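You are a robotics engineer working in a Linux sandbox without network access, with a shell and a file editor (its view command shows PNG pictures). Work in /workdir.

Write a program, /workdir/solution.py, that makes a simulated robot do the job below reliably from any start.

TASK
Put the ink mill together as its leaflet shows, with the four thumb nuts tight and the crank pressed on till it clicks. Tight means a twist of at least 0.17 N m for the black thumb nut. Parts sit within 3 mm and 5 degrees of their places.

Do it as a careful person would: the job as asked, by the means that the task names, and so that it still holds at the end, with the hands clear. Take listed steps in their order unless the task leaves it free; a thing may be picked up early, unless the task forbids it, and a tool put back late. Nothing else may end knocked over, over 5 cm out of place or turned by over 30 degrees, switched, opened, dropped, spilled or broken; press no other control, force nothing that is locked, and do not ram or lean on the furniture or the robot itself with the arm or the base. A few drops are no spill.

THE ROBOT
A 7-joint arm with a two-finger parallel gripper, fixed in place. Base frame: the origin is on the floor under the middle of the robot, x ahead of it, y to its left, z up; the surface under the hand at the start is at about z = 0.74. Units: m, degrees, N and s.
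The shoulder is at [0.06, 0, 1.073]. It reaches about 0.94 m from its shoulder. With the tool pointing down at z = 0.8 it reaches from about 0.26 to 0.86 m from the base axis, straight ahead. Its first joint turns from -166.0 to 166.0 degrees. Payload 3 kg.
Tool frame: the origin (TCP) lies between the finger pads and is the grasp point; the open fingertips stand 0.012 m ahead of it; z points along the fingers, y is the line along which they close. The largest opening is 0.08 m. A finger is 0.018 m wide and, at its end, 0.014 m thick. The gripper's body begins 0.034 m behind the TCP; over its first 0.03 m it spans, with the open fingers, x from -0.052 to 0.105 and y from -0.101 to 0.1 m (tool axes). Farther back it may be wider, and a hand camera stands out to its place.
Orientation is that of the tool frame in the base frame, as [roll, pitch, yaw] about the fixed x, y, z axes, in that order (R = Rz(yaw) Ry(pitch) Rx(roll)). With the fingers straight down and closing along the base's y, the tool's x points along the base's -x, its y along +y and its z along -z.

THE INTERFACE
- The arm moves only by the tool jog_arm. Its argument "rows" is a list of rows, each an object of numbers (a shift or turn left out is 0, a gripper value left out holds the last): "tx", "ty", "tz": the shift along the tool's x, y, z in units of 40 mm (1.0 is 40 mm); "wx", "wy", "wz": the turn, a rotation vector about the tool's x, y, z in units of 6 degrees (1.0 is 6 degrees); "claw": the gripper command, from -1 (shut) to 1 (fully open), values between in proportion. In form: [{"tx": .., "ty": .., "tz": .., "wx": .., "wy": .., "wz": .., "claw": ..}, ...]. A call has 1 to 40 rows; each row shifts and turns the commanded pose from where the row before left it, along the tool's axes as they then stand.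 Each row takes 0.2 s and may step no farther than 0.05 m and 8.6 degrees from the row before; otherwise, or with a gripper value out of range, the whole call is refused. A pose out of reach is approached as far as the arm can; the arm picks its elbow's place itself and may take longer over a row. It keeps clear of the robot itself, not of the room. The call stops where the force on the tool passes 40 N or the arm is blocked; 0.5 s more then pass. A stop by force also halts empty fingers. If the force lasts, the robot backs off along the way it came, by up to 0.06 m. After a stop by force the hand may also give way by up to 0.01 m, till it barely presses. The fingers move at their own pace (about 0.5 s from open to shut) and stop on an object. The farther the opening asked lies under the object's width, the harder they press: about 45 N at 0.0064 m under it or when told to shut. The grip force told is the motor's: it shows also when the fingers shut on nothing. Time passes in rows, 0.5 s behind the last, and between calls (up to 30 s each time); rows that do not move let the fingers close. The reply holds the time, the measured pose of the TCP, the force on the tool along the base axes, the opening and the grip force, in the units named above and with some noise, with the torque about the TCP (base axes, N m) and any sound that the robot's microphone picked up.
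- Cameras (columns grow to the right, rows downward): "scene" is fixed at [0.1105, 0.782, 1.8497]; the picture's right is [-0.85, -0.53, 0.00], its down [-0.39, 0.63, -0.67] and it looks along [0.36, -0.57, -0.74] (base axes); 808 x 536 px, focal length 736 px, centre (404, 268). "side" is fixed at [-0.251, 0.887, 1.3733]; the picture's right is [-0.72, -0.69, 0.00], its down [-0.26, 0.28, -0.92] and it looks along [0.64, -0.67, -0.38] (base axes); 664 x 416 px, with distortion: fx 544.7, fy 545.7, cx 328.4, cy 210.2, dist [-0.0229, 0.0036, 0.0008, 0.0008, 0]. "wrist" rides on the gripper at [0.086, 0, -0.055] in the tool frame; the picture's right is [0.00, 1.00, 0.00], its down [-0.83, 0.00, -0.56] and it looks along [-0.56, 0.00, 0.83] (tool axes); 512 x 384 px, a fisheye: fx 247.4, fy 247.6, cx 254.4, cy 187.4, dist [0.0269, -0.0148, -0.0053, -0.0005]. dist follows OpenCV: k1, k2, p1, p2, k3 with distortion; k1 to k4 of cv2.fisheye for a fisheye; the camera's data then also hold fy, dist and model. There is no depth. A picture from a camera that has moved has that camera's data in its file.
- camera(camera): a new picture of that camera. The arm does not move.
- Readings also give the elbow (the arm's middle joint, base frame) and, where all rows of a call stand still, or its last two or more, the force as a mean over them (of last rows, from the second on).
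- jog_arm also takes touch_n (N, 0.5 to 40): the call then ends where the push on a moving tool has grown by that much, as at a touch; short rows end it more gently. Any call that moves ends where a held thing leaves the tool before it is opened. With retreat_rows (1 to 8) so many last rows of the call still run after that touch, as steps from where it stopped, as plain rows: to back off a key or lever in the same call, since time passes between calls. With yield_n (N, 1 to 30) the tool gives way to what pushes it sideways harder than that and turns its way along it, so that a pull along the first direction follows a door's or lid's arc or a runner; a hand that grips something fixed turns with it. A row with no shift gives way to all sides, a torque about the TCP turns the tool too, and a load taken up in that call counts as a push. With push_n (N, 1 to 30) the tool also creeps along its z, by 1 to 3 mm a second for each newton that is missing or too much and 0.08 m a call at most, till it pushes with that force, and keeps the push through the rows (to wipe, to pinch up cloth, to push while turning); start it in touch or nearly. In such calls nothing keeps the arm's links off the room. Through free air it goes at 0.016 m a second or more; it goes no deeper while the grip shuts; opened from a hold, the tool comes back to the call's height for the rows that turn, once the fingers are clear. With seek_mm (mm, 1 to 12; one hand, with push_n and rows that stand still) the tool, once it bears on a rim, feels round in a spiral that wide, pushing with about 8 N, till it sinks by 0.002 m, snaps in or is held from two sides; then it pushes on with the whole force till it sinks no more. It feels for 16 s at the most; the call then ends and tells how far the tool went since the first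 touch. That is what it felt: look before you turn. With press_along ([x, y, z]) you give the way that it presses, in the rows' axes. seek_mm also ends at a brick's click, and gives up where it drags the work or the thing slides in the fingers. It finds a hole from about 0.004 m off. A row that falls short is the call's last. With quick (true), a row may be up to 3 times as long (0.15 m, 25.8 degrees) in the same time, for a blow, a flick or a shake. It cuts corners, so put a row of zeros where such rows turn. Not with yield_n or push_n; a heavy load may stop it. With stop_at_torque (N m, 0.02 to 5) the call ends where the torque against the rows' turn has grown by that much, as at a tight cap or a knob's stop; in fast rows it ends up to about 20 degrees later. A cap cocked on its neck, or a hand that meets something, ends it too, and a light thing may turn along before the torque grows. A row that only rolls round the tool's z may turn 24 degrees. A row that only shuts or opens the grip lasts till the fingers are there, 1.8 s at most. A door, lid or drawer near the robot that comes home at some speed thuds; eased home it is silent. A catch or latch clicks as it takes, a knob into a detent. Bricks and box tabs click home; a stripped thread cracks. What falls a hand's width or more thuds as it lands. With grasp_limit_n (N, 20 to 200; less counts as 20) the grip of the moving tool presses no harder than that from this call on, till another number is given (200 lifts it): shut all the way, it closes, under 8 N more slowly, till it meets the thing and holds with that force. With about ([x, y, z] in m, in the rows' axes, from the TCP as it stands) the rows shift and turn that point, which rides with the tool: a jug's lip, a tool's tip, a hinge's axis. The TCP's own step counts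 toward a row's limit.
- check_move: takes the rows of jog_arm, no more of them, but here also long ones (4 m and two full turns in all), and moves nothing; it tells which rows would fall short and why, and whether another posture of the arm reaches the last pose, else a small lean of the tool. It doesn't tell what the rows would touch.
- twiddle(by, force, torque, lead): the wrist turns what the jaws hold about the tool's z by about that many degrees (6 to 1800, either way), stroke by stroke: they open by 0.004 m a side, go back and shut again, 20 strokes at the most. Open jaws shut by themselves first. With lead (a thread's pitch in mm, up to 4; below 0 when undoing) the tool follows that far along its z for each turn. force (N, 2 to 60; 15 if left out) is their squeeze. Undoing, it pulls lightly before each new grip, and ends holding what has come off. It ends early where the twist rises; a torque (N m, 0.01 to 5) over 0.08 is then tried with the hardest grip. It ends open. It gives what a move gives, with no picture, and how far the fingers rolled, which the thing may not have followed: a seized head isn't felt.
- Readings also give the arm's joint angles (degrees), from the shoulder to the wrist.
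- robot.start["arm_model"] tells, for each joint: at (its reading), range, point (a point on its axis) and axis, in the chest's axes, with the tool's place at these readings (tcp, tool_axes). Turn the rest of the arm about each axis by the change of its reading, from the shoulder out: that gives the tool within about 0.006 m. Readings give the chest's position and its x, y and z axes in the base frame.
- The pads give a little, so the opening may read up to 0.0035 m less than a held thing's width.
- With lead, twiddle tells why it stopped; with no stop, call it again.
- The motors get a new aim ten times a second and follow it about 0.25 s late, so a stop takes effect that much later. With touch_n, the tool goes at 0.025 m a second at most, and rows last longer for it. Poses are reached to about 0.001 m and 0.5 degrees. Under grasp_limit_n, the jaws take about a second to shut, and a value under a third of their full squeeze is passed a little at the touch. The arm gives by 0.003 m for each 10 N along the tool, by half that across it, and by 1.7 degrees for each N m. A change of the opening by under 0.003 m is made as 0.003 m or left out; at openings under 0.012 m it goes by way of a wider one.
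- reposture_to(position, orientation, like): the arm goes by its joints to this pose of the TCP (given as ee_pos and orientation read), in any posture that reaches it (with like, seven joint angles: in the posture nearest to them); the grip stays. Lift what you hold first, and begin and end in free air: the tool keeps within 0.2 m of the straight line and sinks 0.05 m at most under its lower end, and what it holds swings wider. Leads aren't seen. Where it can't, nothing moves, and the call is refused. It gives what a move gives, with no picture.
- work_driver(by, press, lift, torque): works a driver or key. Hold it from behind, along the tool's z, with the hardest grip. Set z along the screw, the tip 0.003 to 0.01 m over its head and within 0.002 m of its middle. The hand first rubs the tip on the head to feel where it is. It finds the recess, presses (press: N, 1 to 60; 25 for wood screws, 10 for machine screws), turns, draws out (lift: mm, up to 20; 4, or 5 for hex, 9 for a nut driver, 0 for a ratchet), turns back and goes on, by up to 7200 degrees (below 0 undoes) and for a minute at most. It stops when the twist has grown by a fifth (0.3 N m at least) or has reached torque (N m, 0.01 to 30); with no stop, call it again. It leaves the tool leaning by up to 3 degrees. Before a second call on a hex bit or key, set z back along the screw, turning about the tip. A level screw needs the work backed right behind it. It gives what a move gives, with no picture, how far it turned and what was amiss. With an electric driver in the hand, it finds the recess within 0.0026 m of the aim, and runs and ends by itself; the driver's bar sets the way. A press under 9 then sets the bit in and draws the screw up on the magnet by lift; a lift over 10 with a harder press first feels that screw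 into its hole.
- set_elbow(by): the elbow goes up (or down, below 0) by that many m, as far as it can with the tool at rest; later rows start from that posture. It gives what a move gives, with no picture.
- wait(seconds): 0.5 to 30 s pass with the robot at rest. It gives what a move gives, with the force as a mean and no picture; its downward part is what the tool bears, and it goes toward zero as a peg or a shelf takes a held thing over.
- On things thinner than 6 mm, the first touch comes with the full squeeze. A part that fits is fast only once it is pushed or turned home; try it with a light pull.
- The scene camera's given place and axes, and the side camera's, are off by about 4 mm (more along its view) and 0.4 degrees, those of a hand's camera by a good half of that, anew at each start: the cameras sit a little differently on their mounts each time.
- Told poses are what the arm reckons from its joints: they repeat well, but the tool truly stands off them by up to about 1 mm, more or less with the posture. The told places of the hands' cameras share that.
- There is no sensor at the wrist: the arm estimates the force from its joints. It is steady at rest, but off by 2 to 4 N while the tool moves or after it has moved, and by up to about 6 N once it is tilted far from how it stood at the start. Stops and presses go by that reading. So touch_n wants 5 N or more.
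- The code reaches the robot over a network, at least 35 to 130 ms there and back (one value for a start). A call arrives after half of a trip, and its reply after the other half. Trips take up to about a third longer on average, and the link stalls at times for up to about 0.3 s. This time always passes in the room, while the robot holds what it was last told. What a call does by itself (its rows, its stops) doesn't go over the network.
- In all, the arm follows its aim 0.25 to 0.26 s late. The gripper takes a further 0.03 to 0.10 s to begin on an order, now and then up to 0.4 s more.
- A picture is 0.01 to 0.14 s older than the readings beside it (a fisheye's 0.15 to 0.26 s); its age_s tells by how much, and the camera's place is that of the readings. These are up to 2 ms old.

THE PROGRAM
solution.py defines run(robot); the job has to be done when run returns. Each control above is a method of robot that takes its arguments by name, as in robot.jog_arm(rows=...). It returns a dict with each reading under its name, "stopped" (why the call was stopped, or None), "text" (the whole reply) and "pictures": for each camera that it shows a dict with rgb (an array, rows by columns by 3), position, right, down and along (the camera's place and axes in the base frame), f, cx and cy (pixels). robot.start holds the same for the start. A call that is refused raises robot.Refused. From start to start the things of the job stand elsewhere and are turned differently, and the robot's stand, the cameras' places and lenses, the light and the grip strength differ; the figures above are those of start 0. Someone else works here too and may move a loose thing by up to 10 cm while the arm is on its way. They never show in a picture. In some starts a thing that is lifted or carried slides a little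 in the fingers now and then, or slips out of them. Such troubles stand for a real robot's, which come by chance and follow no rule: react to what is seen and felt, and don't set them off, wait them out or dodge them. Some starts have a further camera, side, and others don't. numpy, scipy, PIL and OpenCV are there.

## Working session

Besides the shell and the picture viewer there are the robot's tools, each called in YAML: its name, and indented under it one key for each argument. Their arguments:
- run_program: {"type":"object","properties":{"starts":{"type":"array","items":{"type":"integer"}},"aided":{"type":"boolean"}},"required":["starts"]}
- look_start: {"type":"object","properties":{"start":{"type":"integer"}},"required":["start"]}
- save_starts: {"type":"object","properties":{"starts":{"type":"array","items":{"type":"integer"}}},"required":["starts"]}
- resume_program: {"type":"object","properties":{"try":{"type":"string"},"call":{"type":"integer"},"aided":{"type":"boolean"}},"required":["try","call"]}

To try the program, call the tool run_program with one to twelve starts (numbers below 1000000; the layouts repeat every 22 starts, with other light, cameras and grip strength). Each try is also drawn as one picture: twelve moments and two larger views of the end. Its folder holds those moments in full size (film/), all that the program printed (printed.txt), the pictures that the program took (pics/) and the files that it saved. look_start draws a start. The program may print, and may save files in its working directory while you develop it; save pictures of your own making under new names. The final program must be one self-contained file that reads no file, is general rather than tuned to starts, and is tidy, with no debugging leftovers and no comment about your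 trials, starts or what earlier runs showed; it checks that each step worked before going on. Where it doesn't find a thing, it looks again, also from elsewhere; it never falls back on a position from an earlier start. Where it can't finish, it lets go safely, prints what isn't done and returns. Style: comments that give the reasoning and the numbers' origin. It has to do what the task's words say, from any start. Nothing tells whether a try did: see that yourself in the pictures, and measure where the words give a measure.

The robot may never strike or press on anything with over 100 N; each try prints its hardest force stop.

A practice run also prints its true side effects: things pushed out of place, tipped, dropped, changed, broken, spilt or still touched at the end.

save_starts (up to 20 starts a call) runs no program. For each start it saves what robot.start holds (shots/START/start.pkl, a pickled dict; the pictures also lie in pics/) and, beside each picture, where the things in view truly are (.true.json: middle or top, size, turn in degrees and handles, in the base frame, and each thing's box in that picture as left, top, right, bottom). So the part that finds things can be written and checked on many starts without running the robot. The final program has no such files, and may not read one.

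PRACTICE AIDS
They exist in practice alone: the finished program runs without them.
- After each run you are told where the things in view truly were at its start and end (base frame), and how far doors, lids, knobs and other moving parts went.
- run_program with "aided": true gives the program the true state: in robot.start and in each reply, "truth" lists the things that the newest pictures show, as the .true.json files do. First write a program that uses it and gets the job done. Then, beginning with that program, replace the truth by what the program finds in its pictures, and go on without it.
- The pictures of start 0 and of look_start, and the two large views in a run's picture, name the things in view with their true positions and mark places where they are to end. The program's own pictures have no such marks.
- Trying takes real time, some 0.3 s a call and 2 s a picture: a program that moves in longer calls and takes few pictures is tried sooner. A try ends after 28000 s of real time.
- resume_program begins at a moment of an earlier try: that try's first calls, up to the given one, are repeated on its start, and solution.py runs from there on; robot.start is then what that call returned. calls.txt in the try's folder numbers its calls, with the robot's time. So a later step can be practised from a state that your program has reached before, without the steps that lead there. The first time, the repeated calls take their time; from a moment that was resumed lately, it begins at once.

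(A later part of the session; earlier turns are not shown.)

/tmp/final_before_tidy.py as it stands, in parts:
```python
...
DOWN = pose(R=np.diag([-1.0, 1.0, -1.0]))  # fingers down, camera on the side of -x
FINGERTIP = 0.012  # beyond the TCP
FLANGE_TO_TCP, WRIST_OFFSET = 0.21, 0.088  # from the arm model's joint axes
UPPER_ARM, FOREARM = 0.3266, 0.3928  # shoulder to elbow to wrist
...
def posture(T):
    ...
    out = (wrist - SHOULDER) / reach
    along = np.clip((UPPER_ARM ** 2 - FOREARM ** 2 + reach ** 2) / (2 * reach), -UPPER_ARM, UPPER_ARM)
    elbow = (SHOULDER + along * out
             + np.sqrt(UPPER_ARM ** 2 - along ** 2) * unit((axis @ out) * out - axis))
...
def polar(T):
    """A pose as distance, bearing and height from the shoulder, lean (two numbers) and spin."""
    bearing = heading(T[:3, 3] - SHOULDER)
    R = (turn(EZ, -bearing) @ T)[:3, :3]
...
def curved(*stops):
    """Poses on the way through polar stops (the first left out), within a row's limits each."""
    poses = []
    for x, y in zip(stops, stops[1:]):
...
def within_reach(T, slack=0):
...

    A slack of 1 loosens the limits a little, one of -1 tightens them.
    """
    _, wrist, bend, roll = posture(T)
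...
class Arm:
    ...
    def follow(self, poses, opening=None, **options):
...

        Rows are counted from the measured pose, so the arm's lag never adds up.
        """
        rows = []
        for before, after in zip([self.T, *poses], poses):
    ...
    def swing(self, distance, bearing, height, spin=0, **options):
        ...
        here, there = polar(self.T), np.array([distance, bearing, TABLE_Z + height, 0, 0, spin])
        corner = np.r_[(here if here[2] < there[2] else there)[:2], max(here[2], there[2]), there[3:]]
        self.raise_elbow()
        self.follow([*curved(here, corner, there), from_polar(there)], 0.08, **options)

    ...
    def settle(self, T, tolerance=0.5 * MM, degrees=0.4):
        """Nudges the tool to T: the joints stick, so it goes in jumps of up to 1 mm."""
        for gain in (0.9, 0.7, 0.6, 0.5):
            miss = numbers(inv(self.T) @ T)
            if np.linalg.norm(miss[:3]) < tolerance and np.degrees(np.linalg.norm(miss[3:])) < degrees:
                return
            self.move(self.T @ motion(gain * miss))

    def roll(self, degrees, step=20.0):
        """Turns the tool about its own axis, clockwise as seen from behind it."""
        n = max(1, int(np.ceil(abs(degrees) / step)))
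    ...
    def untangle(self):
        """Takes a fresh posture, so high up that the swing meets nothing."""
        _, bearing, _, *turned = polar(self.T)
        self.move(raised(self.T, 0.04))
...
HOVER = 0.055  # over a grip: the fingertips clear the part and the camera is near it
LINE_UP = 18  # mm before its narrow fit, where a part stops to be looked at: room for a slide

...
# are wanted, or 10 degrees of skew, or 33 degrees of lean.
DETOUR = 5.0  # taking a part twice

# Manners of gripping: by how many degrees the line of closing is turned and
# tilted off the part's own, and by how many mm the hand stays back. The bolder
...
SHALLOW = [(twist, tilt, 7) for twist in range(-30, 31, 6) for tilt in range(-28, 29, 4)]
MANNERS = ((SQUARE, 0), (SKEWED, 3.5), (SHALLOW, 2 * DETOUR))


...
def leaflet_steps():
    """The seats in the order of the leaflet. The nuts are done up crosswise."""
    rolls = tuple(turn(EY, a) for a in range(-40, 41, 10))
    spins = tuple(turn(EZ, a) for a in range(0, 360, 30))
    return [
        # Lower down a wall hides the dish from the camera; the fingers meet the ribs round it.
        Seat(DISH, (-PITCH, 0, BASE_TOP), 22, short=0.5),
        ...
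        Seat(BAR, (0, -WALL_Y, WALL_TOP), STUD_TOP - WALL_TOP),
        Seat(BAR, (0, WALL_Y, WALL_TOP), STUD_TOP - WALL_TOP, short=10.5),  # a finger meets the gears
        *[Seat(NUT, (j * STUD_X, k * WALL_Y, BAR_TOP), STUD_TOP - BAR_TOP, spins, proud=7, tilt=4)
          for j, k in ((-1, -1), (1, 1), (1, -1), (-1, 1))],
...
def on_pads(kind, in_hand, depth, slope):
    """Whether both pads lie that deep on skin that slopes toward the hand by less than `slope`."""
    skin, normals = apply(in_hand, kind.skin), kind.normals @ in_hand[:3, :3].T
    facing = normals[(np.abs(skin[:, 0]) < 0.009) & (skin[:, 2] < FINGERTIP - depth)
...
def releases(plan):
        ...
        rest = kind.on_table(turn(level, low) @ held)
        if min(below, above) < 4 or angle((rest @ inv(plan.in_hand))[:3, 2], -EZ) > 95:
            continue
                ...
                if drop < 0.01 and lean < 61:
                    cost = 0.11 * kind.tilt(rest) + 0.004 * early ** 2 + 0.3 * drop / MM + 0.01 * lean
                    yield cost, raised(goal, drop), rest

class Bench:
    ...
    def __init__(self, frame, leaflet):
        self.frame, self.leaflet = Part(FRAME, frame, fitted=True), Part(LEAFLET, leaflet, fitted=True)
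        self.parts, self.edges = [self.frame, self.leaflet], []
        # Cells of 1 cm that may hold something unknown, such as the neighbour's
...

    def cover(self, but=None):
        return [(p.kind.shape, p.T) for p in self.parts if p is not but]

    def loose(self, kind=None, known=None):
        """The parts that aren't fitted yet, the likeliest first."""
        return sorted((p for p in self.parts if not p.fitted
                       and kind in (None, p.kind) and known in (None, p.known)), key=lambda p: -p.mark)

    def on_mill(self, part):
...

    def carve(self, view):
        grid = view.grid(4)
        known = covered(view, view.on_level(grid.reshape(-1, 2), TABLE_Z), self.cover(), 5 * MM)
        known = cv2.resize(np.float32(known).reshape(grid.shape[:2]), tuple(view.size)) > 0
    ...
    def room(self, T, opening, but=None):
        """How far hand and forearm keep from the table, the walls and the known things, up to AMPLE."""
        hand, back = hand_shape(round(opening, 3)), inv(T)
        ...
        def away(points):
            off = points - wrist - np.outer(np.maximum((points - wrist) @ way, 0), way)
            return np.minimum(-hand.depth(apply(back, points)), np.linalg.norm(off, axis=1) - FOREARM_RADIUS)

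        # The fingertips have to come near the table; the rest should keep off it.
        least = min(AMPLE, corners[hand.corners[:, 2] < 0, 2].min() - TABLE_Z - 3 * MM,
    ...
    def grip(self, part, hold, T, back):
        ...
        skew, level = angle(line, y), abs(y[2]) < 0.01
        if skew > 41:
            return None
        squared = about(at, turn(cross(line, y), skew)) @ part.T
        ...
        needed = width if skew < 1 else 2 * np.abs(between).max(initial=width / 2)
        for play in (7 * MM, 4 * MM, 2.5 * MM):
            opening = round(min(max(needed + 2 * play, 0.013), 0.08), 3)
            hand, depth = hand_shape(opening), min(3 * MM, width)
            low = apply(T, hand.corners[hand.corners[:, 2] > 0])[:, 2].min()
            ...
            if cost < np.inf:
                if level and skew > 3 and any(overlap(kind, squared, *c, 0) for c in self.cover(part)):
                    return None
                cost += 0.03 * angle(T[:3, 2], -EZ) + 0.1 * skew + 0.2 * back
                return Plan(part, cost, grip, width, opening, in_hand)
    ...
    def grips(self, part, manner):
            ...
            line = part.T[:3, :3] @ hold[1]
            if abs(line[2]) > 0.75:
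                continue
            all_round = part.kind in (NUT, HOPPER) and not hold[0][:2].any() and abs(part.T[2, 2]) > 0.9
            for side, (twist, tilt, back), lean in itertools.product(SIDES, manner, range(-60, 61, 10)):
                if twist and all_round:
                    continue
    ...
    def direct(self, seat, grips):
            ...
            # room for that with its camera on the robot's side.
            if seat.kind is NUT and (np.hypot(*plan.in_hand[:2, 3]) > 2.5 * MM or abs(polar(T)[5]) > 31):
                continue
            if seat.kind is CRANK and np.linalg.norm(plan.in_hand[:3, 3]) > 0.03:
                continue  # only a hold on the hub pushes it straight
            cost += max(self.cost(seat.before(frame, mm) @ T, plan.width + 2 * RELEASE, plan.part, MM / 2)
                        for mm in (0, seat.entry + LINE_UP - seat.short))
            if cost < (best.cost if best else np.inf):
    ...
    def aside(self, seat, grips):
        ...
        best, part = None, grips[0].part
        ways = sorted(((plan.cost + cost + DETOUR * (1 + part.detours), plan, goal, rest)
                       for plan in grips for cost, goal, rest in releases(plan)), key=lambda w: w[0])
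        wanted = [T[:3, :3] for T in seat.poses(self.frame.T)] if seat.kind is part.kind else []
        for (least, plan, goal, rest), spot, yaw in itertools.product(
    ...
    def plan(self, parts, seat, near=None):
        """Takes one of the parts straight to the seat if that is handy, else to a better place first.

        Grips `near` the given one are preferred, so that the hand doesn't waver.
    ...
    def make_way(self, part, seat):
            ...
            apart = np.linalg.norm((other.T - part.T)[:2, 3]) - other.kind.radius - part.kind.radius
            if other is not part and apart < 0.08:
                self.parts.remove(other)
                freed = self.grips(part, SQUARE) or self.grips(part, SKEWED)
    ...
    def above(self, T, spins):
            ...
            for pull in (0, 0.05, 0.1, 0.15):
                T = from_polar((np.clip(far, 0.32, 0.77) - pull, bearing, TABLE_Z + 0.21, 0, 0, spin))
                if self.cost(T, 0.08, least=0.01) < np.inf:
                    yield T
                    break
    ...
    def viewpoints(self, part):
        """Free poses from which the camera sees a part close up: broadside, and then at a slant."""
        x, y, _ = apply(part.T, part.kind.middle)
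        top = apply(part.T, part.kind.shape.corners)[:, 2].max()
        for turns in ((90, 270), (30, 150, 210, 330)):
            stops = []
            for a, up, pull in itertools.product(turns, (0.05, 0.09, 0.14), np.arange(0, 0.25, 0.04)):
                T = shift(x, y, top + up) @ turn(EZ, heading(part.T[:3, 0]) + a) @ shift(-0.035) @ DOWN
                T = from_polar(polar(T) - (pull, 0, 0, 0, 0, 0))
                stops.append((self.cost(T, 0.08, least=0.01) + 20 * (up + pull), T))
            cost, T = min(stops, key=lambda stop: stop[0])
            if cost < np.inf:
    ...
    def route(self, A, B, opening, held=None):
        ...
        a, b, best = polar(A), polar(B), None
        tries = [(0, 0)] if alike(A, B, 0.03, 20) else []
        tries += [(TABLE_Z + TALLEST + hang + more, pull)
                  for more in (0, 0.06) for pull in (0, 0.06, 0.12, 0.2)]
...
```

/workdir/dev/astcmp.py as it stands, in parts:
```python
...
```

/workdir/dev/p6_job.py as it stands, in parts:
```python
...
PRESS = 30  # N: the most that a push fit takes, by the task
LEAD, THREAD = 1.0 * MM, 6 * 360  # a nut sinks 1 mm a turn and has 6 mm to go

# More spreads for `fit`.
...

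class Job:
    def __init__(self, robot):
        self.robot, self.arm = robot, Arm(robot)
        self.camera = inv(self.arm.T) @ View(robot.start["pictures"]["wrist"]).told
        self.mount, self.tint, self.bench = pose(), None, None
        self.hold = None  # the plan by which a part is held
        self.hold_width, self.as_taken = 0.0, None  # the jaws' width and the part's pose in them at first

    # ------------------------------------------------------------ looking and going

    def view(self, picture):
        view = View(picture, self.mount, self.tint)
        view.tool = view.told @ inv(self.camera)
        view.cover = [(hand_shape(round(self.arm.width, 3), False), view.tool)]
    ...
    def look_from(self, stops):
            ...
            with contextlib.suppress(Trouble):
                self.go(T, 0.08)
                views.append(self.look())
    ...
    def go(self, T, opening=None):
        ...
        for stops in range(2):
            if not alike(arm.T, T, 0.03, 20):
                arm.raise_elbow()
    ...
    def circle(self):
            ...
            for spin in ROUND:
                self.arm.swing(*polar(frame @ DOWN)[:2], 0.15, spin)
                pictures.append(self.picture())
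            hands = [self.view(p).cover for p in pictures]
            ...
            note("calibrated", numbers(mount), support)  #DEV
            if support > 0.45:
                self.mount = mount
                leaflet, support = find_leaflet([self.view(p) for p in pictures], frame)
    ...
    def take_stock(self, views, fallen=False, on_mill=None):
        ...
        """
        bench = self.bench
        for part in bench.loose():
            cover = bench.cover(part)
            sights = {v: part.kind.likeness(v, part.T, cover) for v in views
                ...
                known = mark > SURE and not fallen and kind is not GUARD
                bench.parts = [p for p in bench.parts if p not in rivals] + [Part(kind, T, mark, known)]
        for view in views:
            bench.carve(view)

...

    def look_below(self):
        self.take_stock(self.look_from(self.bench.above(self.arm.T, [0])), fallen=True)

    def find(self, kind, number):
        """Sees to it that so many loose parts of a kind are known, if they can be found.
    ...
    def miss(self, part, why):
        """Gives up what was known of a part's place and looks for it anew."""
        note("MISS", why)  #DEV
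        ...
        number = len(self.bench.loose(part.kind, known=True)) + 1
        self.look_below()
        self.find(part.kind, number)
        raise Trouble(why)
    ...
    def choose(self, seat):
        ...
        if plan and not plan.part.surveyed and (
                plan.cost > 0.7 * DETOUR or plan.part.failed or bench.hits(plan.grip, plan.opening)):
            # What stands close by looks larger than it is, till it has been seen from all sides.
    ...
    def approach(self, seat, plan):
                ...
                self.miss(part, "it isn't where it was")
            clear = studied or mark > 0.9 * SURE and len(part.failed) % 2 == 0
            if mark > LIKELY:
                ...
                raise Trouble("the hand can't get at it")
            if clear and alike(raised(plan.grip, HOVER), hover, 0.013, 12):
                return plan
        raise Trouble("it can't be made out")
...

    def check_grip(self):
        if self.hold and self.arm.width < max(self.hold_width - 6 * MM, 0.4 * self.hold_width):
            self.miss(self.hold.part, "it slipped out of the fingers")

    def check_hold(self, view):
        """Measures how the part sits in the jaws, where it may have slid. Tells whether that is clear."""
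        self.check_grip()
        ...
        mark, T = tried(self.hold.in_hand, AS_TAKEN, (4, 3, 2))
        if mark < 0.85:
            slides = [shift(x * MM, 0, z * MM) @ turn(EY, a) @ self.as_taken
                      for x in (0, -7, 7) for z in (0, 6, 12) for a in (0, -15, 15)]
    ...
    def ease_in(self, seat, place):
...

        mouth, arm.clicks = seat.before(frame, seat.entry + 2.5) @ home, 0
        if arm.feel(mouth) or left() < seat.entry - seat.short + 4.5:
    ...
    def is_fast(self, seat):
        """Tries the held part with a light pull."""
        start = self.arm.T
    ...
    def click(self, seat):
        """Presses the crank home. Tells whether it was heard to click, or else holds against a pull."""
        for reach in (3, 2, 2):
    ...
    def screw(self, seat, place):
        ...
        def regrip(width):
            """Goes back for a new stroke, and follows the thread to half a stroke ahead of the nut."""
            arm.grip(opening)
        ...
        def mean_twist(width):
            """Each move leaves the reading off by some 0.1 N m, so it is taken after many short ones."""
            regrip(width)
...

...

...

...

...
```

```bash
cd /workdir/dev && cp ../solution.py /tmp/final_before_tidy.py && python - <<'E'
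from ed import *
f='p4_arm.py'
sub(f,'''FINGERTIP = 0.012  # beyond the TCP
''','''FINGERTIP, WIDEST = 0.012, 0.08  # beyond the TCP, and the jaws' opening, by the task
''')
sub(f,'''    along = np.clip((UPPER_ARM ** 2 - FOREARM ** 2 + reach ** 2) / (2 * reach), -UPPER_ARM, UPPER_ARM)
''','''    along = np.clip((UPPER_ARM ** 2 - FOREARM ** 2 + reach ** 2) / (2 * reach),  # law of cosines
                    -UPPER_ARM, UPPER_ARM)
''')
sub(f,'''    """A pose as distance, bearing and height from the shoulder, lean (two numbers) and spin."""
''','''    """A pose as distance and bearing from the shoulder, height, lean (two numbers) and spin.

    The spin is cut where the last joint can't go, so that going from one spin
    to another never takes that joint past its ends.
    """
''')
sub(f,'''    """Poses on the way through polar stops (the first left out), within a row's limits each."""
''','''    """Poses on the way through polar stops, the first left out.

    Steps of 35 mm and 7.5 degrees stay within a row's limits of 50 mm and 8.6 degrees.
    """
''')
sub(f,'''    A slack of 1 loosens the limits a little, one of -1 tightens them.
''','''    The limits are the arm model's ranges less a margin. A slack of 1 loosens
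    them a little, one of -1 tightens them.
''')
sub(f,'''        Rows are counted from the measured pose, so the arm's lag never adds up.
''','''        Rows are counted from the measured pose, so the arm's lag never adds up.
        Their units are 40 mm and 6 degrees, and a call takes 40 of them.
''')
sub(f,'''        corner = np.r_[(here if here[2] < there[2] else there)[:2], max(here[2], there[2]), there[3:]]
''','''        lower = here if here[2] < there[2] else there
        corner = np.r_[lower[:2], max(here[2], there[2]), there[3:]]
''')
sub(f,'from_polar(there)], 0.08, **options)','from_polar(there)], WIDEST, **options)')
sub(f,'''        """Nudges the tool to T: the joints stick, so it goes in jumps of up to 1 mm."""
''','''        """Nudges the tool to T. The joints stick and then jump by up to 1 mm, so nudges shrink."""
''')
sub(f,'''            miss = numbers(inv(self.T) @ T)
            if np.linalg.norm(miss[:3]) < tolerance and np.degrees(np.linalg.norm(miss[3:])) < degrees:
                return
            self.move(self.T @ motion(gain * miss))
''','''            if alike(self.T, T, tolerance, degrees):
                return
            self.move(self.T @ motion(gain * numbers(inv(self.T) @ T)))
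''')
sub(f,'''        """Turns the tool about its own axis, clockwise as seen from behind it."""''','''        """Turns the tool about its own axis, clockwise as seen from behind; a row may roll 24."""''')
sub(f,'''        """Takes a fresh posture, so high up that the swing meets nothing."""
''','''        """Takes a fresh posture, elbow up, 10 cm above the leaflet, where the swing meets nothing."""
'''.replace("Takes a fresh posture, elbow up, 10 cm above the leaflet, where the swing meets nothing.","Takes a fresh posture with the elbow up, over all things, so that it meets nothing."))

f='p5_plan.py'
sub(f,'''        Seat(BAR, (0, WALL_Y, WALL_TOP), STUD_TOP - WALL_TOP, short=10.5),  # a finger meets the gears
''','''        # A finger meets the gears here; the bar slides the rest of the way down its studs.
        Seat(BAR, (0, WALL_Y, WALL_TOP), STUD_TOP - WALL_TOP, short=10.5),
''')
sub(f,'''    """The seats in the order of the leaflet. The nuts are done up crosswise."""
''','''    """The seats in the order of the leaflet. The nuts are done up crosswise.

    Each entry is the depth of the slot, stud, pin or bore that guides the part.
    """
''')
sub(f,'''    """Whether both pads lie that deep on skin that slopes toward the hand by less than `slope`."""
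''','''    """Whether both pads, 18 mm wide, lie that deep on skin that faces them.

    Skin that slopes toward the hand by more than `slope` doesn't count.
    """
''')
sub(f,'''        if min(below, above) < 4 or angle(''','''        # A rest that a nudge would upset is none, and the hand can't come from under the table.
        if min(below, above) < 4 or angle(''')
sub(f,'''                    cost = 0.11 * kind.tilt(rest) + 0.004 * early ** 2 + 0.3 * drop / MM + 0.01 * lean
''','''                    # Lying on its side costs two detours; toppling by 35 degrees, one.
                    cost = (0.11 * kind.tilt(rest) + 0.004 * early ** 2
                            + 0.3 * drop / MM + 0.01 * lean)
''')
sub(f,'''        self.frame, self.leaflet = Part(FRAME, frame, fitted=True), Part(LEAFLET, leaflet, fitted=True)
''','''        self.frame = Part(FRAME, frame, fitted=True)
        self.leaflet = Part(LEAFLET, leaflet, fitted=True)
''')
sub(f,'''    def cover(self, but=None):
''','''    def cover(self, but=None):
        """The known things as posed shapes."""
''')
sub(f,'''        return sorted((p for p in self.parts if not p.fitted
                       and kind in (None, p.kind) and known in (None, p.known)), key=lambda p: -p.mark)
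''','''        parts = [p for p in self.parts
                 if not p.fitted and kind in (None, p.kind) and known in (None, p.known)]
        return sorted(parts, key=lambda p: -p.mark)
''')
sub(f,'''    def carve(self, view):
''','''    def carve(self, view):
        """Strikes out the cells through which this view shows bare table."""
''')
sub(f,'''        """How far hand and forearm keep from the table, the walls and the known things, up to AMPLE."""''','''        """How far hand and forearm keep from the table, walls and known things, up to AMPLE."""''')
sub(f,'''            return np.minimum(-hand.depth(apply(back, points)), np.linalg.norm(off, axis=1) - FOREARM_RADIUS)
''','''            return np.minimum(-hand.depth(apply(back, points)),
                              np.linalg.norm(off, axis=1) - FOREARM_RADIUS)
''')
sub(f,'''        if skew > 41:
''','''        if skew > 41:  # from 45 degrees on the jaws would turn it the other way
''')
sub(f,'''        for play in (7 * MM, 4 * MM, 2.5 * MM):
            opening = round(min(max(needed + 2 * play, 0.013), 0.08), 3)
''','''        # The jaws open less where room is short, but not under the 12 mm from which they go straight.
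        for play in (7 * MM, 4 * MM, 2.5 * MM):
            opening = round(min(max(needed + 2 * play, 0.013), WIDEST), 3)
'''.replace("The jaws open less where room is short, but not under the 12 mm from which they go straight.","The jaws open less where room is short; under 12 mm they would swing wider first."))
sub(f,'''                if level and skew > 3 and any(overlap(kind, squared, *c, 0) for c in self.cover(part)):
                    return None
''','''                if level and skew > 3 and any(overlap(kind, squared, *thing, 0)
                                              for thing in self.cover(part)):
                    return None  # in giving way it would hit a neighbour
''')
sub(f,'''            if abs(line[2]) > 0.75:
''','''            if abs(line[2]) > 0.75:  # one finger would have to get under the part
''')
sub(f,'''            all_round = part.kind in (NUT, HOPPER) and not hold[0][:2].any() and abs(part.T[2, 2]) > 0.9
            for side, (twist, tilt, back), lean in itertools.product(SIDES, manner, range(-60, 61, 10)):
''','''            all_round = (part.kind in (NUT, HOPPER) and not hold[0][:2].any()
                         and abs(part.T[2, 2]) > 0.9)
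            for side, (twist, tilt, back), lean in itertools.product(SIDES, manner, LEANS):
''')
sub(f,'''MANNERS = ((SQUARE, 0), (SKEWED, 3.5), (SHALLOW, 2 * DETOUR))
''','''MANNERS = ((SQUARE, 0), (SKEWED, AWKWARD), (SHALLOW, 2 * DETOUR))
LEANS = range(-60, 61, 10)  # about the line of closing; beyond, the hand's body meets the table
''')
sub(f,'''DETOUR = 5.0  # taking a part twice
''','''DETOUR = 5.0  # taking a part twice
AWKWARD = 0.7 * DETOUR  # from here on it pays to look for something better
''')
sub('p6_job.py','plan.cost > 0.7 * DETOUR','plan.cost > AWKWARD')
sub(f,'''            if seat.kind is NUT and (np.hypot(*plan.in_hand[:2, 3]) > 2.5 * MM or abs(polar(T)[5]) > 31):
''','''            if seat.kind is NUT and (np.hypot(*plan.in_hand[:2, 3]) > 2.5 * MM
                                     or abs(polar(T)[5]) > 31):
''')
sub(f,'''            cost += max(self.cost(seat.before(frame, mm) @ T, plan.width + 2 * RELEASE, plan.part, MM / 2)
''','''            opening = plan.width + 2 * RELEASE
            cost += max(self.cost(seat.before(frame, mm) @ T, opening, plan.part, MM / 2)
''')
sub(f,'''        ways = sorted(((plan.cost + cost + DETOUR * (1 + part.detours), plan, goal, rest)
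                       for plan in grips for cost, goal, rest in releases(plan)), key=lambda w: w[0])
''','''        ways = [(plan.cost + cost + DETOUR * (1 + part.detours), plan, goal, rest)
                for plan in grips for cost, goal, rest in releases(plan)]
        ways.sort(key=lambda way: way[0])
''')
sub(f,'''        """Takes one of the parts straight to the seat if that is handy, else to a better place first.
''','''        """Takes one of the parts straight to the seat if that is handy, else to a better place.
''')
sub(f,'''            if other is not part and apart < 0.08:
''','''            if other is not part and apart < WIDEST:
''')
sub(f,'''                T = from_polar((np.clip(far, 0.32, 0.77) - pull, bearing, TABLE_Z + 0.21, 0, 0, spin))
                if self.cost(T, 0.08, least=0.01) < np.inf:
''','''                distance = np.clip(far, 0.32, 0.77) - pull  # the arm's range at that height
                T = from_polar((distance, bearing, TABLE_Z + 0.21, 0, 0, spin))
                if self.cost(T, WIDEST, least=0.01) < np.inf:
''')
sub(f,'''        """Free poses from which the camera sees a part close up: broadside, and then at a slant."""
''','''        """Free poses from which the camera sees a part close up: broadside, and then at a slant.

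        The camera looks past the fingers, so the hand stands 35 mm to the part's side.
        """
''')
sub(f,'''            for a, up, pull in itertools.product(turns, (0.05, 0.09, 0.14), np.arange(0, 0.25, 0.04)):
                T = shift(x, y, top + up) @ turn(EZ, heading(part.T[:3, 0]) + a) @ shift(-0.035) @ DOWN
                T = from_polar(polar(T) - (pull, 0, 0, 0, 0, 0))
                stops.append((self.cost(T, 0.08, least=0.01) + 20 * (up + pull), T))
''','''            for a, up in itertools.product(turns, (0.05, 0.09, 0.14)):
                over = shift(x, y, top + up) @ turn(EZ, heading(part.T[:3, 0]) + a) @ shift(-0.035)
                for pull in np.arange(0, 0.25, 0.04):
                    T = from_polar(polar(over @ DOWN) - (pull, 0, 0, 0, 0, 0))
                    stops.append((self.cost(T, WIDEST, least=0.01) + 20 * (up + pull), T))
''')
sub(f,'''        tries = [(0, 0)] if alike(A, B, 0.03, 20) else []
''','''        tries = [(0, 0)] if alike(A, B, *NEARBY) else []
''')
sub(f,'''LINE_UP = 18''','''NEARBY = (0.03, 20)  # m and degrees: so short a way is gone straight
LINE_UP = 18''')
sub('p6_job.py','if not alike(arm.T, T, 0.03, 20):','if not alike(arm.T, T, *NEARBY):')

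f='p6_job.py'
sub(f,'''LEAD, THREAD = 1.0 * MM, 6 * 360  # a nut sinks 1 mm a turn and has 6 mm to go
''','''LEAD, THREAD = 1.0 * MM, 6 * 360  # the studs are M6: a nut sinks 1 mm a turn, and has 6 mm to go
''')
sub(f,'''class Job:
    def __init__(self, robot):
        self.robot, self.arm = robot, Arm(robot)
        self.camera =''','''class Job:
    """The robot at work, with what it knows of its camera, of the bench and of what it holds."""

    def __init__(self, robot):
        self.robot, self.arm = robot, Arm(robot)
        self.camera =''')
sub(f,'''        self.hold_width, self.as_taken = 0.0, None  # the jaws' width and the part's pose in them at first
''','''        self.hold_width, self.as_taken = 0.0, None  # the jaws' width then, and its pose in them
''')
sub(f,'''    def view(self, picture):
''','''    def view(self, picture):
        """A picture of the hand's camera, with the tool's pose and the hand in its way."""
''')
sub(f,'self.go(T, 0.08)','self.go(T, WIDEST)')
sub(f,'''                self.go(from_polar((0.45, polar(self.arm.T)[1], TABLE_Z + 0.28, 0, 0, 0)), 0.08)''','''                self.go(from_polar((0.45, polar(self.arm.T)[1], TABLE_Z + 0.28, 0, 0, 0)), WIDEST)''')
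sub(f,'''                self.arm.swing(*polar(frame @ DOWN)[:2], 0.15, spin)
''','''                self.arm.swing(*polar(frame @ DOWN)[:2], 0.15, spin)  # 6 cm over the studs
''')
sub(f,'''            if support > 0.45:
''','''            if support > 0.45:  # many of the frame's edges are green on green and can't be seen
''')
sub(f,'''                bench.parts = [p for p in bench.parts if p not in rivals] + [Part(kind, T, mark, known)]
''','''                bench.parts = [p for p in bench.parts if p not in rivals]
                bench.parts.append(Part(kind, T, mark, known))
''')
sub(f,'''    def look_below(self):
        self.take_stock(self.look_from(self.bench.above(self.arm.T, [0])), fallen=True)

''','')
sub(f,'''        self.look_below()
''','''        self.take_stock(self.look_from(self.bench.above(self.arm.T, [0])), fallen=True)
''')
sub(f,'''        """Gives up what was known of a part's place and looks for it anew."""''','''        """Gives up what was known of a part's place and looks for it anew, first under the hand."""''')
sub(f,'''            clear = studied or mark''','''            # Every second grip that fails puts in doubt how the part lies.
            clear = studied or mark''')
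sub(f,'''            if clear and alike(raised(plan.grip, HOVER), hover, 0.013, 12):
''','''            if clear and alike(raised(plan.grip, HOVER), hover, 0.013, 12):  # one step of lean
''')
sub(f,'''    def check_grip(self):
''','''    def check_grip(self):
        """The jaws shut much farther when the part is gone than when it only settles in them."""
''')
sub(f,'''        """Measures how the part sits in the jaws, where it may have slid. Tells whether that is clear."""''','''        """Measures how the part sits in the jaws, where it may slide. Tells if that is clear."""''')
sub(f,'''        if mark < 0.85:
''','''        if mark < 0.85:  # starts are spread over the pads, a fit's reach apart
''')
sub(f,'''        mouth, arm.clicks = seat''','''        # It stops just outside the fit to take out the arm's lag, then aims a little beyond home.
        # If it bears on a rim, it feels round for the opening.
        mouth, arm.clicks = seat''')
sub(f,'''        """Tries the held part with a light pull."""''','''        """Tries the held part with a light pull of 8 N, twice the force reading's error."""''')
sub(f,'''        """Presses the crank home. Tells whether it was heard to click, or else holds against a pull."""''','''        """Presses the crank home. Tells whether it was heard to click, or else bears a pull."""''')
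sub(f,'''            """Goes back for a new stroke, and follows the thread to half a stroke ahead of the nut."""''','''            """Goes back for a new stroke, following the thread to half a stroke ahead."""''')
sub(f,'''            """Each move leaves the reading off by some 0.1 N m, so it is taken after many short ones."""''','''            """Each move leaves the reading off by some 0.1 N m, so it is the mean of many."""''')
sub(f,'''            return np.mean(twists[4:])
''','''            return np.mean(twists[4:])  # the first steps only wind up the pads and the arm
''')
sub(f,'''        first = max(itertools''','''        # A stroke is as long as the hand has room between the mill, the leaflet and the other nuts.
        first = max(itertools''')
sub(f,'''            arm.roll(min(first - last, left), 20 if left > 0.15 * THREAD else 8)
''','''            arm.roll(min(first - last, left), 20 if left > 0.15 * THREAD else 8)  # slowly at last
''')
sub(f,'''    def fasten(self, seat, place):
''','''    def fasten(self, seat, place):
        """Screws or clicks the held part home, if it needs that. Tells whether it worked."""
''')
sub(f,'''        """How much of the part these views show in or over its seat, and by how far it stands out."""''','''        """How much of the part these views show in or over its seat, and how far it stands out."""''')
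sub(f,'''        if (support < 0.6 or out > SEATED) and (views := self.look_from(self.bench.viewpoints(part))):
            support, out = self.seated(part, seat, goal, views)
''','''        if support < 0.6 or out > SEATED:
            if views := self.look_from(self.bench.viewpoints(part)):
                support, out = self.seated(part, seat, goal, views)
''')
sub(f,'''        """Puts the held part into its seat and checks it. One that sits badly is taken out again."""''','''        """Puts the held part into its seat and checks it. One that sits badly is taken again."""''')
sub(f,'''            again = dataclasses.replace(self.hold, grip=arm.T, opening=self.hold.width + 2 * RELEASE)
            self.let_go(again.opening)
''','''            opening = self.hold.width + 2 * RELEASE
            again = dataclasses.replace(self.hold, grip=arm.T, opening=opening)
            self.let_go(opening)
''')
sub(f,'self.go(raised(again.grip, HOVER), again.opening)','self.go(raised(again.grip, HOVER), opening)')
sub(f,'''        for part, goal in itertools.product(self.bench.loose(seat.kind), seat.poses(self.bench.frame.T)):
''','''        bench = self.bench
        for part, goal in itertools.product(bench.loose(seat.kind), seat.poses(bench.frame.T)):
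''')
E
python build.py final && python astcmp.py /tmp/final_before_tidy.py ../solution.py; awk 'length>100{print length": "FNR": "$0}' ../solution.py | cut -c1-150; grep -n "look_below" *.py
```

```text
-FINGERTIP = 0.012
+FINGERTIP, WIDEST = (0.012, 0.08)
-        corner = np.r_[(here if here[2] < there[2] else there)[:2], max(here[2], there[2]), there[3:]]
+        lower = here if here[2] < there[2] else there
+        corner = np.r_[lower[:2], max(here[2], there[2]), there[3:]]
-        self.follow([*curved(here, corner, there), from_polar(there)], 0.08, **options)
+        self.follow([*curved(here, corner, there), from_polar(there)], WIDEST, **options)
-            miss = numbers(inv(self.T) @ T)
-            if np.linalg.norm(miss[:3]) < tolerance and np.degrees(np.linalg.norm(miss[3:])) < degrees:
+            if alike(self.T, T, tolerance, degrees):
-            self.move(self.T @ motion(gain * miss))
+            self.move(self.T @ motion(gain * numbers(inv(self.T) @ T)))
+NEARBY = (0.03, 20)
+AWKWARD = 0.7 * DETOUR
-MANNERS = ((SQUARE, 0), (SKEWED, 3.5), (SHALLOW, 2 * DETOUR))
+MANNERS = ((SQUARE, 0), (SKEWED, AWKWARD), (SHALLOW, 2 * DETOUR))
+LEANS = range(-60, 61, 10)
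-        self.frame, self.leaflet = (Part(FRAME, frame, fitted=True), Part(LEAFLET, leaflet, fitted=True))
+        self.frame = Part(FRAME, frame, fitted=True)
+        self.leaflet = Part(LEAFLET, leaflet, fitted=True)
-        return sorted((p for p in self.parts if not p.fitted and kind in (None, p.kind) and (known in (None, p.known))), key=lambda p: -p.mark)
+        parts = [p for p in self.parts if not p.fitted and kind in (None, p.kind) and (known in (None, p.known))]
+        return sorted(parts, key=lambda p: -p.mark)
-            opening = round(min(max(needed + 2 * play, 0.013), 0.08), 3)
+            opening = round(min(max(needed + 2 * play, 0.013), WIDEST), 3)
-                if level and skew > 3 and any((overlap(kind, squared, *c, 0) for c in self.cover(part))):
+                if level and skew > 3 and any((overlap(kind, squared, *thing, 0) for thing in self.cover(part))):
-            for side, (twist, tilt, back), lean in itertools.product(SIDES, manner, range(-60, 61, 10)):
+            for side, (twist, tilt, back), lean in itertools.product(SIDES, manner, LEANS):
-            cost += max((self.cost(seat.before(frame, mm) @ T, plan.width + 2 * RELEASE, plan.part, MM / 2) for mm in (0, seat.entry + LINE_UP - seat.short)))
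+            opening = plan.width + 2 * RELEASE
+            cost += max((self.cost(seat.before(frame, mm) @ T, opening, plan.part, MM / 2) for mm in (0, seat.entry + LINE_UP - seat.short)))
-        ways = sorted(((plan.cost + cost + DETOUR * (1 + part.detours), plan, goal, rest) for plan in grips for cost, goal, rest in releases(plan)), key=lambda w: w[0])
+        ways = [(plan.cost + cost + DETOUR * (1 + part.detours), plan, goal, rest) for plan in grips for cost, goal, rest in releases(plan)]
+        ways.sort(key=lambda way: way[0])
-            if other is not part and apart < 0.08:
+            if other is not part and apart < WIDEST:
-                T = from_polar((np.clip(far, 0.32, 0.77) - pull, bearing, TABLE_Z + 0.21, 0, 0, spin))
-                if self.cost(T, 0.08, least=0.01) < np.inf:
+                distance = np.clip(far, 0.32, 0.77) - pull
+                T = from_polar((distance, bearing, TABLE_Z + 0.21, 0, 0, spin))
+                if self.cost(T, WIDEST, least=0.01) < np.inf:
-            for a, up, pull in itertools.product(turns, (0.05, 0.09, 0.14), np.arange(0, 0.25, 0.04)):
-                T = shift(x, y, top + up) @ turn(EZ, heading(part.T[:3, 0]) + a) @ shift(-0.035) @ DOWN
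-                T = from_polar(polar(T) - (pull, 0, 0, 0, 0, 0))
-                stops.append((self.cost(T, 0.08, least=0.01) + 20 * (up + pull), T))
+            for a, up in itertools.product(turns, (0.05, 0.09, 0.14)):
+                over = shift(x, y, top + up) @ turn(EZ, heading(part.T[:3, 0]) + a) @ shift(-0.035)
+                for pull in np.arange(0, 0.25, 0.04):
+                    T = from_polar(polar(over @ DOWN) - (pull, 0, 0, 0, 0, 0))
+                    stops.append((self.cost(T, WIDEST, least=0.01) + 20 * (up + pull), T))
-        tries = [(0, 0)] if alike(A, B, 0.03, 20) else []
+        tries = [(0, 0)] if alike(A, B, *NEARBY) else []
-                self.go(T, 0.08)
+                self.go(T, WIDEST)
-            if not alike(arm.T, T, 0.03, 20):
+            if not alike(arm.T, T, *NEARBY):
-                bench.parts = [p for p in bench.parts if p not in rivals] + [Part(kind, T, mark, known)]
+                bench.parts = [p for p in bench.parts if p not in rivals]
+                bench.parts.append(Part(kind, T, mark, known))
-
-    def look_below(self):
-        self.take_stock(self.look_from(self.bench.above(self.arm.T, [0])), fallen=True)
-        self.look_below()
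+        self.take_stock(self.look_from(self.bench.above(self.arm.T, [0])), fallen=True)
-        if plan and (not plan.part.surveyed) and (plan.cost > 0.7 * DETOUR or plan.part.failed or bench.hits(plan.grip, plan.opening)):
+        if plan and (not plan.part.surveyed) and (plan.cost > AWKWARD or plan.part.failed or bench.hits(plan.grip, plan.opening)):
-        if (support < 0.6 or out > SEATED) and (views := self.look_from(self.bench.viewpoints(part))):
-            support, out = self.seated(part, seat, goal, views)
+        if support < 0.6 or out > SEATED:
+            if (views := self.look_from(self.bench.viewpoints(part))):
+                support, out = self.seated(part, seat, goal, views)
-            again = dataclasses.replace(self.hold, grip=arm.T, opening=self.hold.width + 2 * RELEASE)
-            self.let_go(again.opening)
+            opening = self.hold.width + 2 * RELEASE
+            again = dataclasses.replace(self.hold, grip=arm.T, opening=opening)
+            self.let_go(opening)
-            self.go(raised(again.grip, HOVER), again.opening)
+            self.go(raised(again.grip, HOVER), opening)
-        for part, goal in itertools.product(self.bench.loose(seat.kind), seat.poses(self.bench.frame.T)):
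+        bench = self.bench
+        for part, goal in itertools.product(bench.loose(seat.kind), seat.poses(bench.frame.T)):
-                self.go(from_polar((0.45, polar(self.arm.T)[1], TABLE_Z + 0.28, 0, 0, 0)), 0.08)
+                self.go(from_polar((0.45, polar(self.arm.T)[1], TABLE_Z + 0.28, 0, 0, 0)), WIDEST)
```

```bash
cd /workdir/dev && python - <<'E'
from ed import *
sub('p6_job.py','# 6 cm over the studs','# 5 cm clear of the studs')
E
python build.py && df -h /workdir | tail -1
```

```text
/dev/vda        252G   15G   67G  18% /
```

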